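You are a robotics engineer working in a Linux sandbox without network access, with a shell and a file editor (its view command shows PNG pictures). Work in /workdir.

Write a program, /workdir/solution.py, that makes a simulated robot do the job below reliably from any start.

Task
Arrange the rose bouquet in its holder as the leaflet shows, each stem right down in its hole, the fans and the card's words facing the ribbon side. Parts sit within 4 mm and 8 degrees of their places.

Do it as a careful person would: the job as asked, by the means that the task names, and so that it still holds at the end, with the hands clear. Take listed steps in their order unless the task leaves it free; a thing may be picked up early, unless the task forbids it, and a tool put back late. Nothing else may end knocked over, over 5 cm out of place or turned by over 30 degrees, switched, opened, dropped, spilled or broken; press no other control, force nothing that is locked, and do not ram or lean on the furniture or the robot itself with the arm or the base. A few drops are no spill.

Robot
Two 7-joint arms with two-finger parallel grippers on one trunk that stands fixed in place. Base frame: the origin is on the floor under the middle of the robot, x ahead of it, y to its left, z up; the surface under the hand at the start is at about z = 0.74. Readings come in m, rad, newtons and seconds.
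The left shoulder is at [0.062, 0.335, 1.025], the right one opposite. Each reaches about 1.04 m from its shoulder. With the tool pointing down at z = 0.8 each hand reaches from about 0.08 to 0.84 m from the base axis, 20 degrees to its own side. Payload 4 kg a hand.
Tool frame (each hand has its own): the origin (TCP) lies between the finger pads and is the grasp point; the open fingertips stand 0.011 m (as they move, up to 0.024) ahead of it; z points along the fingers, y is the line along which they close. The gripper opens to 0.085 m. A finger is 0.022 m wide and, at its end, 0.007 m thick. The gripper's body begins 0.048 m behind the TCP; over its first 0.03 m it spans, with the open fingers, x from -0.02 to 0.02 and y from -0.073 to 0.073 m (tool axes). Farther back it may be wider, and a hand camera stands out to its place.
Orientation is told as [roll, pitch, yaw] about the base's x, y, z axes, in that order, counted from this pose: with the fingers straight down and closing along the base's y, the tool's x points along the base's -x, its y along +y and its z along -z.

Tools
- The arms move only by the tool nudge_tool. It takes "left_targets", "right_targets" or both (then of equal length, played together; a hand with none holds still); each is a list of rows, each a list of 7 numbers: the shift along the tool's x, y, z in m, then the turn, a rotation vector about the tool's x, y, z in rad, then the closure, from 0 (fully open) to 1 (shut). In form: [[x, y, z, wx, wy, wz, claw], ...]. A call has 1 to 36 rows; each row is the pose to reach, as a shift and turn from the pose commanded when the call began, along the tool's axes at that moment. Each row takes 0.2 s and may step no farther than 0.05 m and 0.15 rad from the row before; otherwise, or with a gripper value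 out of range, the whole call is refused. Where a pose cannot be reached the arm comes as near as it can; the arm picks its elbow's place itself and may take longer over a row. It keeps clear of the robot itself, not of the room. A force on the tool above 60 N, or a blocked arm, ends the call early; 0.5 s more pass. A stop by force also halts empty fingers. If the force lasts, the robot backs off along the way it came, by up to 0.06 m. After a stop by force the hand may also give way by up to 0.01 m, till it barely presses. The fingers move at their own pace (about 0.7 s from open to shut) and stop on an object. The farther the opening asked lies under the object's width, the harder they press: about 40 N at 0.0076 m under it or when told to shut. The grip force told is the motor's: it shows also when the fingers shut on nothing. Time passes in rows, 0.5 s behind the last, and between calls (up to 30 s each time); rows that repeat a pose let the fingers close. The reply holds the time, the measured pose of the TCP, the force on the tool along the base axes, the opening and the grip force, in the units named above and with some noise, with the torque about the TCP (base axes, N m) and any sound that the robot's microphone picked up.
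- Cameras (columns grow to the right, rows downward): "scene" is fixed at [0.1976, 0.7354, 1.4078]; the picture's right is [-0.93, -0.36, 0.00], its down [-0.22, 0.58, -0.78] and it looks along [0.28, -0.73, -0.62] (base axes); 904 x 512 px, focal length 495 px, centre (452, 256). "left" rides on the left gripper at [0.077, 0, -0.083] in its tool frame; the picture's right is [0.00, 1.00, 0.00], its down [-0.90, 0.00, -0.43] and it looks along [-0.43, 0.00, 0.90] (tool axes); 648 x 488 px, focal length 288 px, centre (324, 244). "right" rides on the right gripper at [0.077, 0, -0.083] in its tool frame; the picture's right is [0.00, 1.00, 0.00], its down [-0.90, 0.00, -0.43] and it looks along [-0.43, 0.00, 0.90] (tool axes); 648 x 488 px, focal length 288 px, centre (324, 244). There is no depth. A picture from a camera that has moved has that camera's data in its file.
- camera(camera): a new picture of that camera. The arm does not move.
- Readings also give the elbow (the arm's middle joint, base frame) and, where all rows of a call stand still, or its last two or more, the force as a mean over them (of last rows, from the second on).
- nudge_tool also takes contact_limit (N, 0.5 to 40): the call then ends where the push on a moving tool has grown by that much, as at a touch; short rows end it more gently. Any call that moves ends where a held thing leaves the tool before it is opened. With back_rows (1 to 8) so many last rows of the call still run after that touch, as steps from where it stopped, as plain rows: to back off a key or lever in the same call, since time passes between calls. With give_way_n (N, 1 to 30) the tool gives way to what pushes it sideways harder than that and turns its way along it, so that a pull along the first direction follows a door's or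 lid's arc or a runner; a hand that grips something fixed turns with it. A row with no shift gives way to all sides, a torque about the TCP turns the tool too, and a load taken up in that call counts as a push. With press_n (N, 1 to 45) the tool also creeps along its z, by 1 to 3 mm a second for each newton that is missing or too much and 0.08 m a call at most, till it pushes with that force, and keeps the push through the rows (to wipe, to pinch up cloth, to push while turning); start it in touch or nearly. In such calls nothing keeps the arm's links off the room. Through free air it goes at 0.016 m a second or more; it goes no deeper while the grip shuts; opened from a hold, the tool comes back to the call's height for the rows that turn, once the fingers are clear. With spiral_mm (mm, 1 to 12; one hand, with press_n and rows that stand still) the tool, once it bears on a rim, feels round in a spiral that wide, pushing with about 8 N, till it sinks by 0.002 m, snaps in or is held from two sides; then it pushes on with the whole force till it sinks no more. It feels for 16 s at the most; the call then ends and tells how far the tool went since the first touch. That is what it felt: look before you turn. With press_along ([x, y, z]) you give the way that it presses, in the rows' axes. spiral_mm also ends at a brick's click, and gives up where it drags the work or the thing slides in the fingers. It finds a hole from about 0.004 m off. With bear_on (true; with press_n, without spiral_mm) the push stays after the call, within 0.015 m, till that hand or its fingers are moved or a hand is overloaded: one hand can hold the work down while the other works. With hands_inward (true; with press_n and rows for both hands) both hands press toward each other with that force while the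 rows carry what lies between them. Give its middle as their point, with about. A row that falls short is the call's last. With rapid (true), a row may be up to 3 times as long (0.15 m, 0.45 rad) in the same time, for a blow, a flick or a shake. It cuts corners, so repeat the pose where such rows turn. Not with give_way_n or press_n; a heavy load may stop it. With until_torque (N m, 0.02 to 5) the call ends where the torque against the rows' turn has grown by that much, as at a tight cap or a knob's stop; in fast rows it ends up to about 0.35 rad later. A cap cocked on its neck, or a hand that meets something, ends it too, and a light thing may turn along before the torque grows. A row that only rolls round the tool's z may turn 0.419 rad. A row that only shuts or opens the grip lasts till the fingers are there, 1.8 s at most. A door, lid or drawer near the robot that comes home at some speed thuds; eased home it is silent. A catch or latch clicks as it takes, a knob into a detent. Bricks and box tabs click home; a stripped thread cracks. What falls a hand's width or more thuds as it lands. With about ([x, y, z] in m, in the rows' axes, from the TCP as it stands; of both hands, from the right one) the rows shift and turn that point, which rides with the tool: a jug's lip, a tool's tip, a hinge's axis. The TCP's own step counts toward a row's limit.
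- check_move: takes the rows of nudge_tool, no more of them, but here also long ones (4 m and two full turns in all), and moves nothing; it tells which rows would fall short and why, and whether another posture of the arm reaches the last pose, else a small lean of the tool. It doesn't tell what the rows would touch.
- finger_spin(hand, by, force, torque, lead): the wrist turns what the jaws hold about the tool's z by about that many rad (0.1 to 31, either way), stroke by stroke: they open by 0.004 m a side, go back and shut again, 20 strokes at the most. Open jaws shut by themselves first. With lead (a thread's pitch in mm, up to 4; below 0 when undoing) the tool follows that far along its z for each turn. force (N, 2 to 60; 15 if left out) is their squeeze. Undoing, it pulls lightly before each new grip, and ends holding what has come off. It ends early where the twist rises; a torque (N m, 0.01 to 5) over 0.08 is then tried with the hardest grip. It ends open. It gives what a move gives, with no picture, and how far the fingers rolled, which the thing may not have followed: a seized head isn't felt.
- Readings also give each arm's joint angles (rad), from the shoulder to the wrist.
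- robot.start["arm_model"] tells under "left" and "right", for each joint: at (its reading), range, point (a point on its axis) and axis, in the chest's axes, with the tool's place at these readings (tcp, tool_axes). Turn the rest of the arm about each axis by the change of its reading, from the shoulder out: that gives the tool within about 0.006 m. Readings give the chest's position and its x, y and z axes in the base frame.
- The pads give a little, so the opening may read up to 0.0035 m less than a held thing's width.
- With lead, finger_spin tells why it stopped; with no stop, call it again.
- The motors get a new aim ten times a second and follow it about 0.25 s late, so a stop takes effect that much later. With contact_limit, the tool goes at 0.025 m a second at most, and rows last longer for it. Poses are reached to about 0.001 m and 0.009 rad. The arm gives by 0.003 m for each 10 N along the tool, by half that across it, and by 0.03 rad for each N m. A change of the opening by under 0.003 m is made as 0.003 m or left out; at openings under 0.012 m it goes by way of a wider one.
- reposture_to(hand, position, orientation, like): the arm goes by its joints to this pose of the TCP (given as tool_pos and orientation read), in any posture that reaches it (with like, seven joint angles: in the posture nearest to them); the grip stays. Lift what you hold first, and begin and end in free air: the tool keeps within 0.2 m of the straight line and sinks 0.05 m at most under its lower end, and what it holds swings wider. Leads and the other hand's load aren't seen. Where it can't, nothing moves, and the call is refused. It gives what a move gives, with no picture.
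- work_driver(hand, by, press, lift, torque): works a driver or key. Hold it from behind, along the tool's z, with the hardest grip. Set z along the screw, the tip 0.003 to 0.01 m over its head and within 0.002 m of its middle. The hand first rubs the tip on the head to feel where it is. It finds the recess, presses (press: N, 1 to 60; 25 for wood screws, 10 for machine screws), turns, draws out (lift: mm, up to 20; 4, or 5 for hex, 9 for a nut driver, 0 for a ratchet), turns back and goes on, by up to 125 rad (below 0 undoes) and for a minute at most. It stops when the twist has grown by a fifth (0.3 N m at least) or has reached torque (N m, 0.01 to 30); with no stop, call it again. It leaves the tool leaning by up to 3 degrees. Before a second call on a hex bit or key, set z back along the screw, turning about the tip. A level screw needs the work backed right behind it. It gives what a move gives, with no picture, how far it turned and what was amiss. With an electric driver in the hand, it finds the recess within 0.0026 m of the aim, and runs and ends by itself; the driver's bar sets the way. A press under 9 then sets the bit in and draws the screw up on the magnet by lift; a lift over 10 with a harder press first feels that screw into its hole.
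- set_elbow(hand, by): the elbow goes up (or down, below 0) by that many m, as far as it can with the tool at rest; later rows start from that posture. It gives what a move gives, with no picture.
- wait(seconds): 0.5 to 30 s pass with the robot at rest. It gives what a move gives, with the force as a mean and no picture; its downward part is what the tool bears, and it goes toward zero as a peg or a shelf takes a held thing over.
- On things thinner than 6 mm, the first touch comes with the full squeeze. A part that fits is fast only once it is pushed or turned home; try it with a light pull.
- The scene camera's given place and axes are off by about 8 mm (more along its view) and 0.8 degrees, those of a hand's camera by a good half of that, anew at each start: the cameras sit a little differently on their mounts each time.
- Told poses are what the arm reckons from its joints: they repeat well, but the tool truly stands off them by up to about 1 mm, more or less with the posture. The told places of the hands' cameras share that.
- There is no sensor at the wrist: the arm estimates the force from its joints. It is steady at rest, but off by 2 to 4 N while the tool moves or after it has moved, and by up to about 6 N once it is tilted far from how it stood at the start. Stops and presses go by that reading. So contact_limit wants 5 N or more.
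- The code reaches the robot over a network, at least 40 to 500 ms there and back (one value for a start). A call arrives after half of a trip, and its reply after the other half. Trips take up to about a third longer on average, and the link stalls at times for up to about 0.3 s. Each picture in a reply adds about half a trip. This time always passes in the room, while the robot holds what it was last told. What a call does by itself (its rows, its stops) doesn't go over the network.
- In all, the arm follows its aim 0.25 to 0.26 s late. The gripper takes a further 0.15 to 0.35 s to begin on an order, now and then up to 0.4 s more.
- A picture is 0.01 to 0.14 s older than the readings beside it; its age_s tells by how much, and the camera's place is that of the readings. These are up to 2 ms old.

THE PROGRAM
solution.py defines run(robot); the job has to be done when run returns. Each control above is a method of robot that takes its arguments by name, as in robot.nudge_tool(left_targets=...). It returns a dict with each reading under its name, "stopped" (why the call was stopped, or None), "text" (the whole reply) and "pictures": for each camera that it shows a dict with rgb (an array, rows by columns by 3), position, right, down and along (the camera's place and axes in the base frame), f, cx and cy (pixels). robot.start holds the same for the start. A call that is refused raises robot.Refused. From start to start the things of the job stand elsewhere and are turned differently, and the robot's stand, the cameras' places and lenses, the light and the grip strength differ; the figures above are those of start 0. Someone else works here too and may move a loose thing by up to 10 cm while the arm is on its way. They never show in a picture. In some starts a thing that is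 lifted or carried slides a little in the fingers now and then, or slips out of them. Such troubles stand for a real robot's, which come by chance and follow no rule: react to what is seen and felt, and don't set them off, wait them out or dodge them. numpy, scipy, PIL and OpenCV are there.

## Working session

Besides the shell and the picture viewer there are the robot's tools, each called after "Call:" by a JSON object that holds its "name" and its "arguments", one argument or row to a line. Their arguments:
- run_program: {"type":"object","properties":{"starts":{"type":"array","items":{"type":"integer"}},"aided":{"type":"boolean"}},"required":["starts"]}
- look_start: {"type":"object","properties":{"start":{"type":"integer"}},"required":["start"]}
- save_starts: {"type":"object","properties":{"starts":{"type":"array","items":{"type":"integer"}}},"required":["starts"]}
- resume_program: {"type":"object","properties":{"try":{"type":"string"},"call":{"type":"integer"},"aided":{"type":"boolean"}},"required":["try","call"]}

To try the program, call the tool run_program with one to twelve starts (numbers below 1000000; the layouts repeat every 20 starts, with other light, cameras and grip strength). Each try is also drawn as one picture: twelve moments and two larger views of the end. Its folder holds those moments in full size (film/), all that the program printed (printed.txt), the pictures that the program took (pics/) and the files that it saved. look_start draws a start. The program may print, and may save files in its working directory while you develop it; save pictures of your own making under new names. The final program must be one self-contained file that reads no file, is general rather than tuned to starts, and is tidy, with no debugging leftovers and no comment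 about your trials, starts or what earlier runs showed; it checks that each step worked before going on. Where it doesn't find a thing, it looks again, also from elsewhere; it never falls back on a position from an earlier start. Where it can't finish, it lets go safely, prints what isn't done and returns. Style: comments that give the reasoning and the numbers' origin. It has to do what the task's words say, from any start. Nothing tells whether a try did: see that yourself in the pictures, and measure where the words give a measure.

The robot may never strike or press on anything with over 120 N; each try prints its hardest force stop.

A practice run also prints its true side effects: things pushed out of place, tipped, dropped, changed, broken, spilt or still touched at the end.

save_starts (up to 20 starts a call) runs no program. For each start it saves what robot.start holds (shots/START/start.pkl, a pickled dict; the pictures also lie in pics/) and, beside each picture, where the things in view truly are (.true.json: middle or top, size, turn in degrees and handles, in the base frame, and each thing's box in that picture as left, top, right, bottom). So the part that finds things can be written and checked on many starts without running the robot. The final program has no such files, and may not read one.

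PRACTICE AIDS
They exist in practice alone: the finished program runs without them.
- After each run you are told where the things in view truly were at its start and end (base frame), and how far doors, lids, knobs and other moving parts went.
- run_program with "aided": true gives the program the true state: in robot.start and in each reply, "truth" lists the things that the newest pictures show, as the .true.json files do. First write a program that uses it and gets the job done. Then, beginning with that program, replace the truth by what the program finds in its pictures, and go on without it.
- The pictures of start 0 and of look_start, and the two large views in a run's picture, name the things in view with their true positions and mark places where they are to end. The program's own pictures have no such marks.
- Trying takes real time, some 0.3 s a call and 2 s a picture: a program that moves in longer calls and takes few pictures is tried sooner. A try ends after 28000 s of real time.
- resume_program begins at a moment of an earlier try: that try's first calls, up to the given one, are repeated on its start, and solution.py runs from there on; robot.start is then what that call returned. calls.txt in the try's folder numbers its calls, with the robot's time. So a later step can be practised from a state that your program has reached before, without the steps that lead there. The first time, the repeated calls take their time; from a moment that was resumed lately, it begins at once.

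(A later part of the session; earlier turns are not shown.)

```bash
cd /workdir; cat src/j_job.py
```

```text
# ----------------------------------------------------------------------------------------------
# The job
# ----------------------------------------------------------------------------------------------

MOST_STEPS = 160       # the job takes 36 if each part can go straight to its slot
MOST_SETBACKS = 40
MOST_SURVEYS = 24
MOST_ATTEMPTS = 4      # at a slot, with one grip
FAULTS = Setback, LookupError, ValueError, cv2.error      # the last three from a fit that has nothing to go by
# Where the right and the left camera aim in a survey: first at the middles of the table's halves,
# then, while something is missing, toward its near, far and left parts.
SURVEY_AIMS = [[(0.49, -0.28), (0.46, 0.24)], [(0.40, -0.12), (0.44, 0.46)], [(0.58, -0.36), (0.56, 0.10)]]


@dataclass
class Errand:
    """What is to become of the part in the hand."""
    slot: Slot
    origin: np.ndarray
    attempts: int = 0


class Job:
    def __init__(self, robot):
        self.cell = Cell(robot)
        self.scene, self.planner = self.cell.scene, Planner(self.cell)
        self.hands = Hands(self.cell, self.planner)
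        self.arms = self.cell.right, self.cell.left
        self.surveys = 0
        self.survey_due = True
        self.errand = None
        self.measured = None       # the arm that has measured the holder or a board since it was last touched, and which

    def loaded(self):
        return next((arm for arm in self.arms if arm.load), None)

    def survey_table(self):
        """Pictures of the whole table, from other sides each time, until all parts are accounted for."""
        for aims in SURVEY_AIMS:
            views, phase = [], 0.2 + 0.4 * self.surveys
            self.surveys += 1
            for arm, aim in zip(self.arms, aims):
                views += self.cell.look(arm, overview(np.r_[aim, TABLE + 0.04], phase))
                if not self.scene.holder:
                    calibrate(arm, [view for view in views if view.arm is arm])
                    balance(arm, [view for view in views if view.arm is arm])
            self.scene.find_furniture(views)
            self.scene.take_stock(self.scene.survey(views), list(self.scene.loose))
            if not self.scene.missing():
                break
        self.survey_due, self.measured = False, None

    def inspect(self, arm, slot, slope=73 * DEG, count=3):
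        """Measures a slot with the camera of the arm that will fill it, and checks what is in the holder."""
        base = self.scene.base(slot)
        for _ in range(3):
            target = carry(base.place, slot.mouth * (1 if slot.board else [0.6, 0.5, 1]))
            survey = Survey(self.cell.look(arm, self.cell.round_about(arm, target, slope, 0.24, count)))
            if not self.scene.follow(survey, base):
                break
        self.measured = arm, base
        if slot.board:
            self.scene.put(base, survey.by_empty_holes(base))
            return
        seen = self.scene.measure_holes(survey)
        for filled in self.scene.slots:
            if filled.part and self.scene.check_slot(survey, filled, seen) is False:
                self.scene.loose.append(replace(filled.part, score=0))
                filled.part = None
                raise Surprise(f"the {filled.name} is not to be seen in its place")

    def look_closely(self, arm, part):
        """Returns the parts that this look has found, or found again."""
        count, slope = (3, 62 * DEG) if part.standing else (4, 60 * DEG)
        target = part.middle if part.standing else carry(part.place, part.kind.middle * 0.7)
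        views = self.cell.look(arm, self.cell.round_about(arm, target, slope, 0.25, count))
        survey = self.scene.survey(views)
        for board in self.scene.boards:
            if board.solids()[-1].distance(target) < 0.15:      # from farther off too little of it shows
                self.scene.follow(survey, board)
        near = [other for other in self.scene.loose if length(other.middle - part.middle) < 0.12]
        self.scene.take_stock(survey, near, {other.kind for other in near})
        return [other for other in self.scene.loose if other.certain and length(other.middle - part.middle) < 0.12]

    def next_plan(self):
        """A plan whose part, and whose slot, the acting arm has just seen for itself; None if all slots are filled."""
        seen, plan = {}, None
        for _ in range(10):
            slots = self.scene.next_slots()
            if not slots:
                return None
            parts = [part for part in self.scene.loose if any(slot.kind is part.kind for slot in slots)]
            doubted = next((part for part in parts if not part.certain and part not in seen), None)
            if doubted:
                arm = self.planner.nearer_first(doubted.middle)[0]
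                seen |= {doubted: None} | dict.fromkeys(self.look_closely(arm, doubted), arm)
                continue
            parts = [part for part in parts if part.certain]
            # The arm that has looked keeps the task, unless its look has shown that to be much harder.
            again = plan and self.planner.choose([part for part in parts if seen.get(part) is plan.arm] or parts, slots, [plan.arm])
            plan = again if again and again.cost < plan.cost + 1.5 else self.planner.choose(parts, slots)
            if not plan:
                raise Surprise(f"no part for the {slots[0].name} " + ("can be gripped" if parts else "is to be seen"))
            if plan.slot and self.measured != (plan.arm, self.scene.base(plan.slot)):
                self.inspect(plan.arm, plan.slot)
            elif seen.get(plan.part) is plan.arm:
                return plan
            seen |= dict.fromkeys(self.look_closely(plan.arm, plan.part), plan.arm)
        raise Surprise("the parts don't look the same from one look to the next")

    def take_next(self):
        plan = self.next_plan()
        if plan and plan.grip:
            self.errand = Errand(plan.slot, plan.part.middle)
            self.hands.pick(plan)
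        elif plan:
            self.hands.drag(plan)
            if length(plan.part.middle - self.scene.holder.middle) < 0.3:      # it may have shoved the holder
                self.inspect(plan.arm, self.scene.slots[1])

    def deliver(self, arm):
        """Brings the load to its slot. If that keeps failing it is put aside, to be gripped anew."""
        errand = self.errand
        self.hands.check_load(arm)
        if errand.slot and errand.attempts >= MOST_ATTEMPTS:
            holes = [] if errand.slot.board else self.planner.parking(arm.load)
            errand.slot, errand.attempts = next((hole for hole in holes if self.planner.seat(arm, hole)), None), 0
        errand.attempts += 1
        slot = errand.slot
        if not slot:
            part = self.hands.lay_down(arm, errand.origin)
        else:
            if self.measured != (arm, self.scene.base(slot)):
                self.inspect(arm, slot)
            if not slot.depth:
                self.hands.gauge_strip(arm)
            elif arm.grip.final or arm.grip.width > STEM:
                self.hands.gauge_stem(arm, 0.04 * (errand.attempts - 1))
            visit = self.planner.seat(arm, slot)
            if not visit:
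                errand.attempts = MOST_ATTEMPTS
                raise Setback(f"the {slot.name} can't be set in as it is held")
            self.measured = None
            part = self.hands.seat(arm, slot, visit, wary=errand.attempts < 3)
        if slot in self.scene.slots:
            slot.part = part
        else:
            self.scene.loose.append(replace(part, laid=part.laid + 1))

    def step(self):
        """Does the next thing that is due. Returns False once a last look has found all parts in their slots."""
        if self.loaded():
            self.deliver(self.loaded())
        elif self.survey_due:
            if not self.surveys:
                self.cell.unfold()
            self.survey_table()
        elif self.scene.open_slots():
            self.take_next()
        else:
            self.inspect(self.planner.nearer_first(self.scene.holder.middle)[0], self.scene.slots[1], 58 * DEG, 4)
            return False
        return True

    def take_note(self, fault):
        print(f"Setback: {fault}")
        self.survey_due |= type(fault) is not Setback
        if self.loaded() and not self.loaded().holds_something():
            self.loaded().load, self.survey_due = None, True

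    def finish(self):
        """Puts down what is still held, draws both arms back and tells what is left."""
        for arm in self.arms:
            try:
                if arm.load:
                    self.scene.loose.append(self.hands.lay_down(arm, self.errand.origin))
                self.cell.rest(arm)
            except FAULTS as fault:
                self.take_note(fault)
        for slot in self.scene.open_slots():
            print(f"Not done: the {slot.name}")

    def do(self):
        setbacks = 0
        for _ in range(MOST_STEPS):
            try:
                if setbacks >= MOST_SETBACKS or self.surveys > MOST_SURVEYS or not self.step():
                    break
            except FAULTS as fault:
                setbacks += 1
                self.take_note(fault)
        self.finish()


def run(robot):
    Job(robot).do()
```

```bash
cd /workdir; cat src/e_survey.py
```

```text
# ----------------------------------------------------------------------------------------------
# Finding the things in a set of pictures
# ----------------------------------------------------------------------------------------------

WOOD_TINT = np.array([0.18, -0.28])      # the table's log(red / green) and log(blue / green) in white light
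NEUTRAL = 128                            # evidence is kept in bytes, from 0 (against) to 255 (for)
STEM_AXES = np.array([frame(way) for way in sphere(1500)])      # 5 degrees apart
FALLEN_AXES = np.array([frame(way, np.cross(Z, way)) for way in sphere(9000) if abs(way[2]) < 0.8])      # 2 degrees apart, x level


def ramp(values, zero, one):
    return np.clip((values - zero) / (one - zero), 0, 1)


def tints(view):
    """log(red / green), log(blue / green) and the brightness: the first two don't change in a shadow."""
    light = cv2.GaussianBlur(view.rgb.astype(np.float32), (0, 0), 0.7) + 4
    red, green, blue = cv2.split(np.log(light))
    return red - green - view.arm.cast[0], blue - green - view.arm.cast[1], light.max(2)


def balance(arm, views):
    """Finds the camera's colour cast from the table, which fills most of each picture."""
    arm.cast, found = np.zeros(2, np.float32), []
    for view in views:
        red, blue, bright = (part[:280] for part in tints(view))
        wood = (red > 0.05) & (red < 0.45) & (blue < -0.13) & (blue > -0.7) & (bright > 100) & (bright < 245)
        if wood.sum() > 5000:
            found.append([np.median(red[wood]), np.median(blue[wood])])
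    if found:
        arm.cast = (np.median(found, 0) - WOOD_TINT).astype(np.float32)


def cover(view, solids, margin):
    """The pixels that the solids cover, and a margin round them."""
    mask, to_camera = np.zeros(view.rgb.shape[:2], np.uint8), inverse(view.place)
    for solid in solids:
        points = solid.skin(max(solid.half.min() * 0.7, solid.half.max() / 6) if solid.is_round else 0.06)
        points = points[carry(to_camera, points)[:, 2] > 0.02]
        if len(points) > 2:
            cv2.fillConvexPoly(mask, cv2.convexHull(np.round(view.project(points)).astype(np.int32)), 1)
    return cv2.dilate(mask, np.ones((2 * margin + 1,) * 2, np.uint8)) > 0


def crimson_share(red, blue, bright):
    return ramp(red, 0.3, 0.5) * ramp(blue, -0.4, -0.25) * ramp(bright, 14, 30)


def colour_evidence(view):
    """For each colour a map of what each pixel says about a thing of that colour being in line with it.

    Bare wood speaks against it. Another colour does so only weakly, since that may be a thing in front,
    and green hardly at all, since every rose is partly behind its own leaves.
    """
    red, blue, bright = tints(view)
    lit = ramp(bright, 14, 30)
    pale = ramp(np.abs(red - 0.03), 0.13, 0.08) * ramp(blue, -0.19, -0.11) * ramp(bright, 30, 50)
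    green = ramp(red, 0.06, -0.16) * ramp(blue, -0.1, -0.2) * lit
    shares = {
        "green": green,
        "sage": green * ramp(blue, -0.52, -0.36),
        "red": ramp(red, 0.8, 1.4) * lit,
        "crimson": crimson_share(red, blue, bright),
        "pink": ramp(blue - 0.15 * red, -0.12, 0) * ramp(red, 0.06, 0.16) * ramp(red, 1.1, 0.8) * ramp(bright, 35, 55),
        "white": pale,
        "gold": ramp(blue + red, -0.22, -0.5) * ramp(red, -0.08, 0.02) * lit,
    }
    wood = ramp(red, 0, 0.1) * ramp(red, 0.55, 0.4) * ramp(blue, -0.1, -0.17) * ramp(bright, 25, 45)
    against = np.maximum(wood, 0.3 - 0.22 * green)
    maps = {colour: share - (1 - share) * against for colour, share in shares.items()}
    maps["wood"] = 2 * ramp(blue - red, -0.26, -0.36) * wood - np.maximum(wood, ramp(blue - red, -0.36, -0.26))
    pine = np.log(bright) - 2 * blue             # the rails are lighter and yellower than their board
    maps["pine"] = wood * np.clip(3 * (pine - cv2.blur(pine * wood, (45, 45)) / (cv2.blur(wood, (45, 45)) + 1e-3)), -1, 1)
    hidden = cover(view, view.robot_parts, 7)
    return {colour: (NEUTRAL + 127 * layer * ~hidden).astype(np.uint8) for colour, layer in maps.items()}


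def change_evidence(views, contrast):
    """For pictures from a camera that stood still: maps of what is in one of them and not in most others.
    What is crimson is kept apart, since the narrow end of a fan's leaf would pass for its stick."""
    logs = np.log(np.array([cv2.GaussianBlur(view.rgb, (0, 0), 0.6) for view in views], np.float32) + 12)
    changes = logs - np.median(logs, 0)
    changes -= np.median(changes[:, ::8, ::8], (1, 2), keepdims=True)      # the exposure may differ
    leaves = [crimson_share(*tints(view)) for view in views]
    return [{"change": (255 * ramp(change / contrast, 0.22, 1) * (1 - leaf)).astype(np.uint8), "crimson": (255 * leaf).astype(np.uint8)}
            for change, leaf in zip(length(changes), leaves)]


class Survey:
    """Pictures of one state of the table. A thing is where its marks meet their colours in all of them."""

    def __init__(self, views, maps=None, firm=()):
        self.views = views
        self.firm = list(firm)      # the solids that a flower may lie on, and can't lie in
        self.maps = maps or [colour_evidence(view) for view in views]
        self.blurred = {}
        self.random = np.random.default_rng(0)

    def of(self, thing, solids):
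        """The part of the survey that has a free sight of the thing past these solids."""
        chosen = [n for n, view in enumerate(self.views) if view.sees(thing.middle, solids)]
        return Survey([self.views[n] for n in chosen], [self.maps[n] for n in chosen], self.firm)

    def draft(self):
        """A copy, in which things can be explained away for the time being."""
        return Survey(self.views, [{colour: layer.copy() for colour, layer in maps.items()} for maps in self.maps], self.firm)

    def confine(self, table):
        """Leaves only what is seen against the table: walls and floor are as pale as a white rose."""
        top = Solid.box((0.004, TABLE_DEPTH - 0.01), (0.01, TABLE_WIDTH - 0.01), (0, 0.001)).at(table.place)
        self.blurred = {}
        for view, maps in zip(self.views, self.maps):
            beyond = ~cover(view, [top], 0)
            for layer in maps.values():
                layer[beyond] = NEUTRAL

    def explain(self, solids, colours, margin=2, hides_wood=False):
        """Takes what a known thing shows out of the evidence, so that nothing else is built on it."""
        self.blurred = {}
        for view, maps in zip(self.views, self.maps):
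            mask = np.flatnonzero(cover(view, solids, margin))
            for colour, layer in maps.items():
                part = layer.ravel()[mask]
                known = NEUTRAL if colour in colours else np.maximum(part, NEUTRAL)
                layer.ravel()[mask] = known if hides_wood else np.where(part < 50, part, known)

    def explain_leaflet(self, leaflet):
        self.explain([picture.at(leaflet.place) for picture in LEAFLET_PRINT], LEAFLET.colours, 2, True)
        self.explain(leaflet.solids(), {"white"}, 3, True)

    def sample(self, colour, blur, points):
        """The evidence of each view at the points (two leading axes), from -1 to 1. In a coarse search,
        with much blur, votes against count little: they would drown thin things."""
        lowest = 100 if blur >= 2 and colour not in ("wood", "pine") else 0
        points, votes = points.astype(np.float32), np.full((len(self.views),) + points.shape[:2], NEUTRAL, np.uint8)
        probes = points.reshape(-1, 3)[::points.size // 300 + 1]
        for number, view in enumerate(self.views):
            if view.shows(probes).any():
                key = number, colour, blur
                if key not in self.blurred:
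                    self.blurred[key] = cv2.GaussianBlur(np.maximum(self.maps[number][colour], lowest), (0, 0), blur)
                votes[number] = cv2.remap(self.blurred[key], view.project(points), None, cv2.INTER_LINEAR, borderValue=NEUTRAL)
        return (votes.astype(np.float32) - NEUTRAL) / 127

    def votes(self, mark, blur, places):
        """What each view says of each point of a mark, at each pose. A flat mark seen edge on tells nothing."""
        votes = self.sample(mark.colour, blur, carry(places, mark.points))
        if mark.flat:
            sights = unit(np.array([view.eye for view in self.views])[:, None] - carry(places, mark.points.mean(0)))
            votes *= ramp(np.abs((sights * places[:, :3, 1]).sum(-1, keepdims=True)), 0.08, 0.35)
        return votes

    def rate(self, marks, blur, places):
        """How well each pose suits a thing with these marks: the sum of the views' votes."""
        return np.concatenate([sum(mark.weight * self.votes(mark, blur, part).mean(2).sum(0) for mark in marks)
                               for part in np.array_split(places, len(places) // 1500 + 1)]) / sum(abs(mark.weight) for mark in marks)

    def agreement(self, marks, place):
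        """How far the pixels that say anything about the thing are for it, from -1 to 1."""
        votes = [mark.weight * self.votes(mark, 0.3, place[None]) for mark in marks]
        said = sum(np.abs(vote).mean((1, 2)).sum() + 0.3 * abs(mark.weight) for mark, vote in zip(marks, votes))
        return float(sum(vote.mean((1, 2)).sum() for vote in votes) / said)

    def verdict(self, kind, marks, place):
        """The score of a thing. That of a part on a stem is told by its top, for which the stem can vouch
        if the top is half hidden."""
        if not kind.bare:
            return self.agreement(marks, place)
        top = self.agreement(marks[:1], place)
        stem = ramp(self.agreement(marks[1:], place), 0.6, 0.85) if marks[1:] else 0
        return max(top, min(2 * top + 0.4 * stem, self.agreement(marks[:2], place)))

    def refine(self, kind, place, shift, twist, marks=None, about=None):
        """Climbs from a pose to the best one near by. `shift` and `twist` are the first steps along
        and about the base's axes; a zero keeps that freedom fixed."""
        marks, about = marks or kind.marks, kind.middle if about is None else about
        spread = np.diag(np.r_[np.ones(3) * shift, np.ones(3) * twist])
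        ground = [solid for solid in self.firm if kind.bare and solid.distance(carry(place, kind.middle)) < 0.04]
        for blur in [2.5] * 4 + [1] * 7:
            steps = self.random.normal(size=(100, 6)) @ spread
            steps[0] = 0
            pivot = carry(place, about)
            places = pose(pivot + steps[:, :3], turn(steps[:, 3:])) @ shifted(place, -pivot)
            sunk = -clearance(carry(places, marks[0].points[::2]), ground, 0)
            best = steps[np.argsort(self.rate(marks, blur, places) - 300 * sunk)[-12:]]
            step = best.mean(0)
            place = pose(pivot + step[:3], turn(step[3:])) @ shifted(place, -pivot)
            sizes, ways = np.linalg.eigh(0.35 * spread.T @ spread + 0.65 * best.T @ best / len(best))
            spread = (ways * np.sqrt(np.maximum(sizes, 0))).T
        return Thing(kind, place, self.verdict(kind, marks, place))

    def best_of(self, fits, marks=None):
        fits = [fit for fit in fits if fit]
        if not fits:
            return None
        ratings = self.rate(marks or fits[0].kind.marks, 1, np.array([fit.place for fit in fits]))
        # What is seen often gathers many votes even if it only half fits, so the score counts too.
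        return fits[np.argmax([max(rating, 0.01) * fit.score * abs(fit.score) for rating, fit in zip(ratings, fits)])]

    def peaks(self, colour, heights, blur, apart, count):
        """The points within the arms' reach where most pictures agree on a colour."""
        points = lattice(np.arange(0.2, 0.88, 0.007), np.arange(-0.8, 0.72, 0.007), heights)
        strength = np.concatenate([self.sample(colour, blur, part[None]).sum(0)[0]
                                   for part in np.array_split(points, len(points) // 20000 + 1)])
        points, strength, found = points[strength > 0], strength[strength > 0], []
        while len(points) and len(found) < count:
            found.append(points[np.argmax(strength)])
            keep = length(points - found[-1]) > apart
            points, strength = points[keep], strength[keep]
        return np.reshape(found, (-1, 3))

    def find_level(self, kind, spots, yaws, blur, tries=4):
        """The best fit of a thing that stands level, from a search over these spots and turns."""
        if not len(spots):
            return None
        places = pose(spots[:, None], turn(np.outer(yaws, Z))).reshape(-1, 4, 4)
        coarse = [replace(mark, points=mark.points[::len(mark.points) // 20 + 1]) for mark in kind.marks]
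        ratings, fits = self.rate(coarse, blur, places), []
        for _ in range(tries):
            best = places[np.argmax(ratings)]
            fits.append(self.refine(kind, best, [0.006, 0.006, 0], [0, 0, 0.05]))
            ratings[(length(places[:, :3, 3] - best[:3, 3]) < 0.03) & (places[:, :3, 0] @ best[:3, 0] > 0.9)] = -np.inf
        return self.best_of(fits)

    def stood(self, thing, holes):
        """The thing fitted anew with its tip in the hole under it, or None if it can't be standing in one."""
        gaps = length((holes + thing.kind.middle - thing.middle) * [1, 1, thing.kind in ROSES])
        if gaps.min() > 0.022:
            return None
        kind, place = thing.kind, pose(holes[np.argmin(gaps)], frame(Z, thing.place[:3, 0]))
        # Against green foam a stem tells nothing, and no hole has more than 8 degrees of play.
        fit = self.refine(kind, place, 0, [0.03, 0.03, 0.05], kind.marks[:1] if kind in ROSES else None, 0 * Z)
        place = fit.place if fit.axis[2] > np.cos(8 * DEG) else place
        return Thing(kind, place, self.verdict(kind, kind.marks, place), standing=True)

    def oddness(self, kind, places, heads):
        """What speaks against each pose of a flower, in votes: a stem that runs through a firm thing or
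        through one of these heads, and less, one whose lower half rests on nothing."""
        stems = carry(places, np.outer(np.linspace(0, kind.size - 0.035, 9), Z))
        through = sum(length(stems - head).min(1) < 0.014 for head in heads)
        return (10 * ramp(clearance(stems, self.firm, 0), -0.004, -0.010) + 5 * through
                + len(self.views) / 12 * ramp(clearance(stems[:, :6], self.firm, 0.03), 0.012, 0.028))

    def pointing(self, thing, marks, heads, known=()):
        """A flower whose middle is known, fitted in the likeliest of its directions, or a known one. Next
        to a thin stem the first search is coarse, so several of its results are followed up."""
        kind, starts = thing.kind, list(known)
        places = pose(thing.middle - STEM_AXES @ kind.middle, STEM_AXES)
        ratings = self.rate(marks, 2, places) - self.oddness(kind, places, heads)
        for _ in range(4):
            starts.append(places[np.argmax(ratings)])
            ratings[STEM_AXES[:, :, 2] @ starts[-1][:3, 2] > np.cos(11 * DEG)] = -np.inf
< truncated lines 255-339 >
...a colour. Each one is taken out of the evidence before the next is sought."""
        colour = kind.marks[0].colour
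        ball = [Mark(colour, 1, sphere(40) * 0.0165 + kind.middle), Mark(colour, 0.3, sphere(8) * 0.007 + kind.middle)]
        heads = []
        for _ in range(count):
            places = pose(self.peaks(colour, np.arange(0.758, 0.92, 0.009), 5, 0.014, 10) - kind.middle)
            best = places[np.argsort(self.rate(ball, 2, places))[-3:]] if len(places) else []
            head = self.best_of([self.refine(kind, place, 0.004, 0, ball) for place in best], ball)
            if not head or head.score < 0.1:
                break
            heads.append(self.stood(head, holes) or head)
            # Where the light is strong, a pink head looks white.
            self.explain([Solid.rod(0.0195, 0.078, 0.110).at(head.place)], {colour, "white"}, 0)
        return heads

    def find_stems(self, heads, middles):
        """Gives each head its stem. The clearest comes first, so that it can be explained before the next."""
        def guess(head):
            return self.pointing(head, head.kind.marks[1:3], middles[length(middles - head.middle) > 0.001])

        for head in sorted(heads, key=lambda head: -guess(head)[1]):
            yield guess(head)[0]

    def find_sprig(self, holes, heads):
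        fits = []
        for spot in self.peaks("sage", np.arange(0.755, 0.95, 0.009), 3, 0.025, 5):
            fit = self.refit(self.pointing(Thing(EUCALYPTUS, pose(spot - EUCALYPTUS.middle)), EUCALYPTUS.marks, heads)[0])
            fits.append(self.stood(fit, holes) if abs(fit.axis[2]) > 0.95 else fit)       # it can be upright only in a hole
        fits = [fit for fit in fits if fit and fit.score > 0]
        return max(fits, default=None, key=lambda fit: self.rate(EUCALYPTUS.marks, 1, fit.place[None]) * fit.score
                   - (not fit.standing) * self.oddness(EUCALYPTUS, fit.place[None], heads))

    def find_upright_strip(self, kind, holes):
        """A strip by the row of holes in its top."""
        own, best, found = np.array(STRIP_HOLES[kind]), 1.5, None
        for (a, b), (first, second) in itertools.product(itertools.combinations(holes, 2), itertools.combinations(own, 2)):
            if abs(second - first - length(b - a)) < 0.002:
                gaps = length((a + np.outer(own - first, unit(b - a)))[:, None] - holes)
                met = gaps.min(1) < 0.004
                along, middle = np.polyfit(own[met], holes[gaps.argmin(1)[met]], 1)
                place = pose(middle, frame(Z - along * along[2], along))
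                # A part of a longer row has holes where this strip would have none.
                on_it = (np.abs(carry(inverse(place), holes)) < [0.115, 0.005, 0.005]).all(1).sum()
                score = self.agreement(kind.marks, place)
                merit = 2 * met.sum() - on_it + 6 * (score - 0.8)
                if merit > best and middle[2] - kind.size > TABLE - 0.005:
                    best, found = merit, Thing(kind, place, score)
        return found

    def find_toppled_strip(self, kind, known):
        """A strip by its outline: near a known pose or level on any face if that fits, or else leaning on something."""
        centre, half = kind.solids[0].place[:3, 3], kind.solids[0].half
        spots = self.peaks("green", np.arange(0.762, 0.86, 0.012), 7, 0.012, 30)
        if not len(spots):
            return None
        fits, yaws = [], spun(np.arange(0, 180, 8) * DEG)
        coarse = [replace(mark, points=mark.points[::4]) for mark in kind.marks]
        for up, height in zip(np.eye(3), half):
            places = pose(np.array([[*spot[:2], ground + height] for spot in spots for ground in (TABLE, BOARD)]))
            places = (places[:, None] @ yaws @ pose(axes=frame(up).T) @ pose(-centre)).reshape(-1, 4, 4)
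            fits.append(self.refine(kind, places[np.argmax(self.rate(coarse, 3, places))], [0.008, 0.008, 0.002], [0, 0, 0.06], about=centre))
        leaning = (pose(spots[:4])[:, None] @ pose(axes=Rotation.random(800, 0).as_matrix()) @ pose(-centre)).reshape(-1, 4, 4)
        starts = [fit.place for fit in fits] + list(leaning[np.argsort(self.rate(coarse, 3, leaning))[-3:]])
        level = self.best_of(fits)
        free = [self.refine(kind, self.refine(kind, place, 0.008, 0.15, about=centre).place, 0.002, 0.04, about=centre) for place in starts]
        free = self.best_of([fit for fit in free if clearance(fit.solids()[0].skin(0.02)[None], self.firm)[0] > -0.006])
        kept = self.best_of([self.refine(kind, place, 0.001, 0.01, about=centre) for place in known])
        fit = max([(fit.score + odds, fit) for fit, odds in ((kept, 0.05), (level, 0), (free, -0.05)) if fit], key=lambda pair: pair[0])[1]
        # Its top is the face that shows holes; if none does, it is the lowest one.
        rolls = np.arange(0, 2 * np.pi, np.pi / 2 if half[1] == half[2] else np.pi)
        places = fit.place @ pose(centre, turn(np.outer(rolls, X))) @ pose(-centre)
        votes = -1.5 * places[:, 2, 2]
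        for view in self.views:
            holes, dots = view.project(carry(places, np.outer(STRIP_HOLES[kind], X))), dark_dots(view)
            facing = np.einsum("ni,ni->n", unit(view.eye - places[:, :3, 3]), places[:, :3, 2]) > 0.1
            votes += facing * (length(holes[:, :, None] - dots).min(2, initial=99) < 6).sum(1)
        return replace(fit, place=places[np.argmax(votes)])

    def words_in_front(self, card):
        """Above zero if the card's words are on the side that this pose takes for its front, below
        zero if they are on the other. They vary the brightness by a tenth and more; its back is blank."""
        points, vote = carry(card, lattice(np.linspace(-0.018, 0.018, 24), 0, np.linspace(0.129, 0.151, 14))), 0
        for view in self.views:
            facing = unit(points.mean(0) - view.eye) @ card[:3, 1]
            if abs(facing) > 0.25 and view.sees(points.mean(0), []):
                grey = cv2.remap(view.rgb[..., 1], view.project(points[None].astype(np.float32)), None, cv2.INTER_LINEAR)
                vote += facing * np.clip(grey.std() / (grey.mean() + 1) - 0.05, -0.04, 0.04)
        return vote

    def find_held(self, kind, grip):
        """The pose of a held part from its bare stem, in maps of change that are placed in the tool's frame.

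        The arms disagree by up to 3 mm on where the hand is. That shifts the stem to the same side
        in all pictures, whereas its true offset turns with the wrist; so both are found together.
        """
        hold, gripped = inverse(grip.place), grip.place[2, 3] + grip.place[2, 2] * (fingertip(grip.width) - 0.011)
        seen = min(kind.bare - 0.006, gripped - 0.012, 0.08)
        marks = [Mark("change", 1, sleeve(0, 0.005, seen, 6)), Mark("change", -0.6, sleeve(0.006, 0.002, seen - 0.005, 6)),
                 Mark("change", 0.2, sleeve(0, 0.001, 0.006, 1)), Mark("change", -0.2, sleeve(0, -0.006, -0.001, 1))]
        if kind is FAN:
            marks += [Mark("crimson", 0.5, sleeve(0, 0.046, 0.056, 2)), Mark("crimson", -0.5, sleeve(0, 0.034, 0.044, 2))]
        pivot = carry(hold, gripped * Z)      # it can have pivoted in the grip, and a sheet can have slid far
        free = np.array([0.1, 1, 0.1] if grip.width <= STEM else [1, 1, 1])      # what is thin stays flat between the pads
        places = pose(pivot, turn(lattice(np.arange(-12, 13, 1.5), np.arange(-45, 46, 1.5), 0) * free * DEG)) @ shifted(hold, -pivot)
        places = np.vstack([places @ pose(-slide * Z) for slide in ((0, 0.015, 0.03) if kind in SHEETS else (0,))])
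        middle, fits = self.views[0].middle, []
        aside = unit(np.subtract(*self.views[0].project(np.outer([0, 0.1], Z))))[::-1] * [1, -1]
        for pixels in range(-6, 7):
            for view in self.views:
                view.middle = middle + pixels * aside
            best = places[np.argmax(self.rate(marks[:2], 2, places))]
            slides = best @ pose(np.outer(np.arange(-0.02, 0.02, 0.002), Z))
            best = slides[np.argmax(self.rate(marks, 1, slides))]
            for shift, twist in ((0.0015, 0.03), (0.0005, 0.01)):
                best = self.refine(kind, best, shift, twist * free, marks, seen / 2 * Z).place
            # All pictures but one must show the stem end at the same point.
            before, beyond = (self.sample("change", 0.7, carry(best[None], sleeve(0, *span, 1))).mean((1, 2)) > 0
                              for span in ((0.003, 0.009), (-0.009, -0.003)))
            score = self.agreement(marks[:1], best) * ((before & ~beyond).sum() >= len(self.views) - 1)
            # The stem tells nothing of the turn about itself; the pads set that.
            fits.append((self.rate(marks, 1, best[None])[0], Thing(kind, pose(best[:3, 3], frame(best[:3, 2], hold[:3, 0])), score)))
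        return max(fits, key=lambda fit: fit[0])[1]

    def holes(self):
        """The places of the dark dots on green that three or more pictures agree on."""
        rays = []
        for view, maps in zip(self.views, self.maps):
            dots = dark_dots(view)
            round_about = cv2.blur(maps["green"], (13, 13))[dots[:, 1].astype(int), dots[:, 0].astype(int)]
            rays.append(view.rays(dots[round_about > 200]))
        eyes, guesses = np.array([view.eye for view in self.views]), [np.zeros((0, 3))]
        for i, k in itertools.combinations(range(len(eyes)), 2):
            a, b = np.repeat(rays[i], len(rays[k]), 0), np.tile(rays[k], (len(rays[i]), 1))
            normal = np.cross(a, b)
            reach = (np.cross(eyes[k] - eyes[i], b) * normal).sum(1) / np.maximum(length(normal), 0.01) ** 2
            points = eyes[i] + a * reach[:, None]
            meet = (np.abs(unit(normal) @ (eyes[k] - eyes[i])) < 0.003) & (length(normal) > 0.2)
            guesses.append(points[meet & (points[:, 2] > TABLE) & (points[:, 2] < 0.9)])
        guesses, found = np.vstack(guesses), []
        while len(guesses):
            misses = [np.c_[length(np.cross((guesses - eye)[:, None], ways)), np.ones(len(guesses))]
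                      for eye, ways in zip(eyes, rays)]
            support = np.maximum(1 - (np.array([miss.min(1) for miss in misses]) / 0.004) ** 2, 0)
            best = np.argmax(support.sum(0))
            if support[:, best].sum() < 2.3:
                break
            seen = [(n, np.argmin(misses[n][best])) for n in np.flatnonzero(support[:, best])]
            found.append(meeting_point([eyes[n] for n, _ in seen], [rays[n][m] for n, m in seen]))
            for n, m in seen:
                rays[n] = np.delete(rays[n], m, 0)
            guesses = guesses[support.sum(0) >= 2.3]
        return np.reshape(found, (-1, 3))


def held_strip_pitch(view, hold):
    """How far a held strip has pivoted, from the way the two edges of its top run together. None if
    they don't run along the pads: an edge can get lost against another strip."""
    light = np.log(cv2.GaussianBlur(view.rgb, (0, 0), 1).astype(np.float32) + 12)
    ends = view.project(carry(hold, np.outer([-0.092, 0.092], X)))
    rows, edges = np.linspace(*np.clip(ends[:, 1], 0, 420), 130).astype(int), []
    for side in (-1, 1):
        columns = int(view.middle[0]) + side * np.arange(12, 150)
        steps = length(np.gradient(light[rows][:, columns], axis=1))
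        first = np.argmax(steps > 0.07, 1)[:, None]
        weights = steps ** 2 * (np.abs(np.arange(len(columns)) - first - 1) <= 3) + 1e-9
        edge = weights @ columns / weights.sum(1)
        misses = np.abs(np.polyval(siegelslopes(edge, rows), rows) - edge)
        on_line = misses <= max(1, np.median(misses))
        ends = np.polyval(np.polyfit(rows[on_line], edge[on_line], 1), rows[[0, -1]])
        edges.append(view.rays(np.column_stack([ends, rows[[0, -1]]])))
    axis = unit(np.cross(np.cross(*edges[0]), np.cross(*edges[1])))
    if abs(axis[1]) > 0.01:
        return None
    return np.arctan(np.cross(hold[:3, 0], axis)[1] / (hold[:3, 0] @ axis))


def find_held_strip(view, kind, hold):
    """The pose of a held strip from its holes and edges, in a picture of the holding hand that is
    placed in the tool's frame. The strip pivots easily between the pads, and seldom slides: seen from
    one side, a slide toward the camera looks much like none."""
    holes, dots, pitch = np.outer(STRIP_HOLES[kind], X), dark_dots(view, 25), held_strip_pitch(view, hold)
    likely, spread = [0, 0, pitch or 0], [0.001, 0.003, 0.15 if pitch is None else 0.03]
    pivot = 0.0175 * Z        # the middle of where the pads touch it

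    def misses(moves):
        """Each hole's distance from the nearest dot in pixels, and how unlikely the move is."""
        places = pose(pivot + moves[..., :1] * X + moves[..., 1:2] * Z, turn(moves[..., 2:] * Y)) @ shifted(hold, -pivot)
        gaps = length(view.project(carry(places, holes))[..., None, :] - dots).min(-1, initial=8)
        return np.concatenate([gaps, 2 * np.arcsinh((moves - likely) / spread / 2)], -1), places

    moves = lattice(np.arange(-0.01, 0.0101, 0.001), np.arange(-0.016, 0.0121, 0.001), np.arange(-40, 41, 2) * DEG)
    best = moves[np.argmin(length(misses(moves)[0]))]
    gaps, place = misses(least_squares(lambda move: misses(move)[0], best, x_scale=[0.001, 0.001, 0.02]).x)
    return Thing(kind, place, float((gaps[:len(holes)] < 5).sum() >= 2))


def meeting_point(eyes, rays):
    """The point nearest to all these sight lines."""
    across = np.eye(3) - np.einsum("ni,nj->nij", rays, rays)
    return np.linalg.lstsq(across.sum(0), np.einsum("nij,nj->i", across, eyes), rcond=None)[0]


def dark_dots(view, largest=15):
    """The centres of dark spots that are lighter on all sides and under so many pixels across: holes."""
    grey = view.rgb[..., 1].astype(np.float32) + 4
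    core = cv2.GaussianBlur(grey, (0, 0), 1.2)
    ground = cv2.morphologyEx(cv2.GaussianBlur(grey, (0, 0), 0.8), cv2.MORPH_CLOSE,
                              cv2.getStructuringElement(cv2.MORPH_ELLIPSE, (largest, largest)))
    depth = 1 - core / ground
    labels, _ = ndimage.label(depth > 0.5 * np.maximum(cv2.dilate(depth, np.ones((9, 9))), 0.3))
    dots = []
    for number, (rows, columns) in enumerate(ndimage.find_objects(labels), 1):
        inside = min(rows.start, columns.start) > 3 and rows.stop < len(grey) - 3 and columns.stop < grey.shape[1] - 3
        high, wide = rows.stop - rows.start, columns.stop - columns.start
        if not inside or min(high, wide) < 2 or max(high, wide) > min(largest - 1, 2.5 * min(high, wide)):
            continue
        window = np.s_[rows.start - 2:rows.stop + 2, columns.start - 2:columns.stop + 2]
        peak = depth[window][labels[window] == number].max()
        if peak > 0.25 and np.isin(labels[window], (0, number)).all():
            row, column = ndimage.center_of_mass(np.maximum(depth[window] - 0.3 * peak, 0))
            dots.append([columns.start - 2 + column, rows.start - 2 + row])
    return np.reshape(dots, (-1, 2))
```

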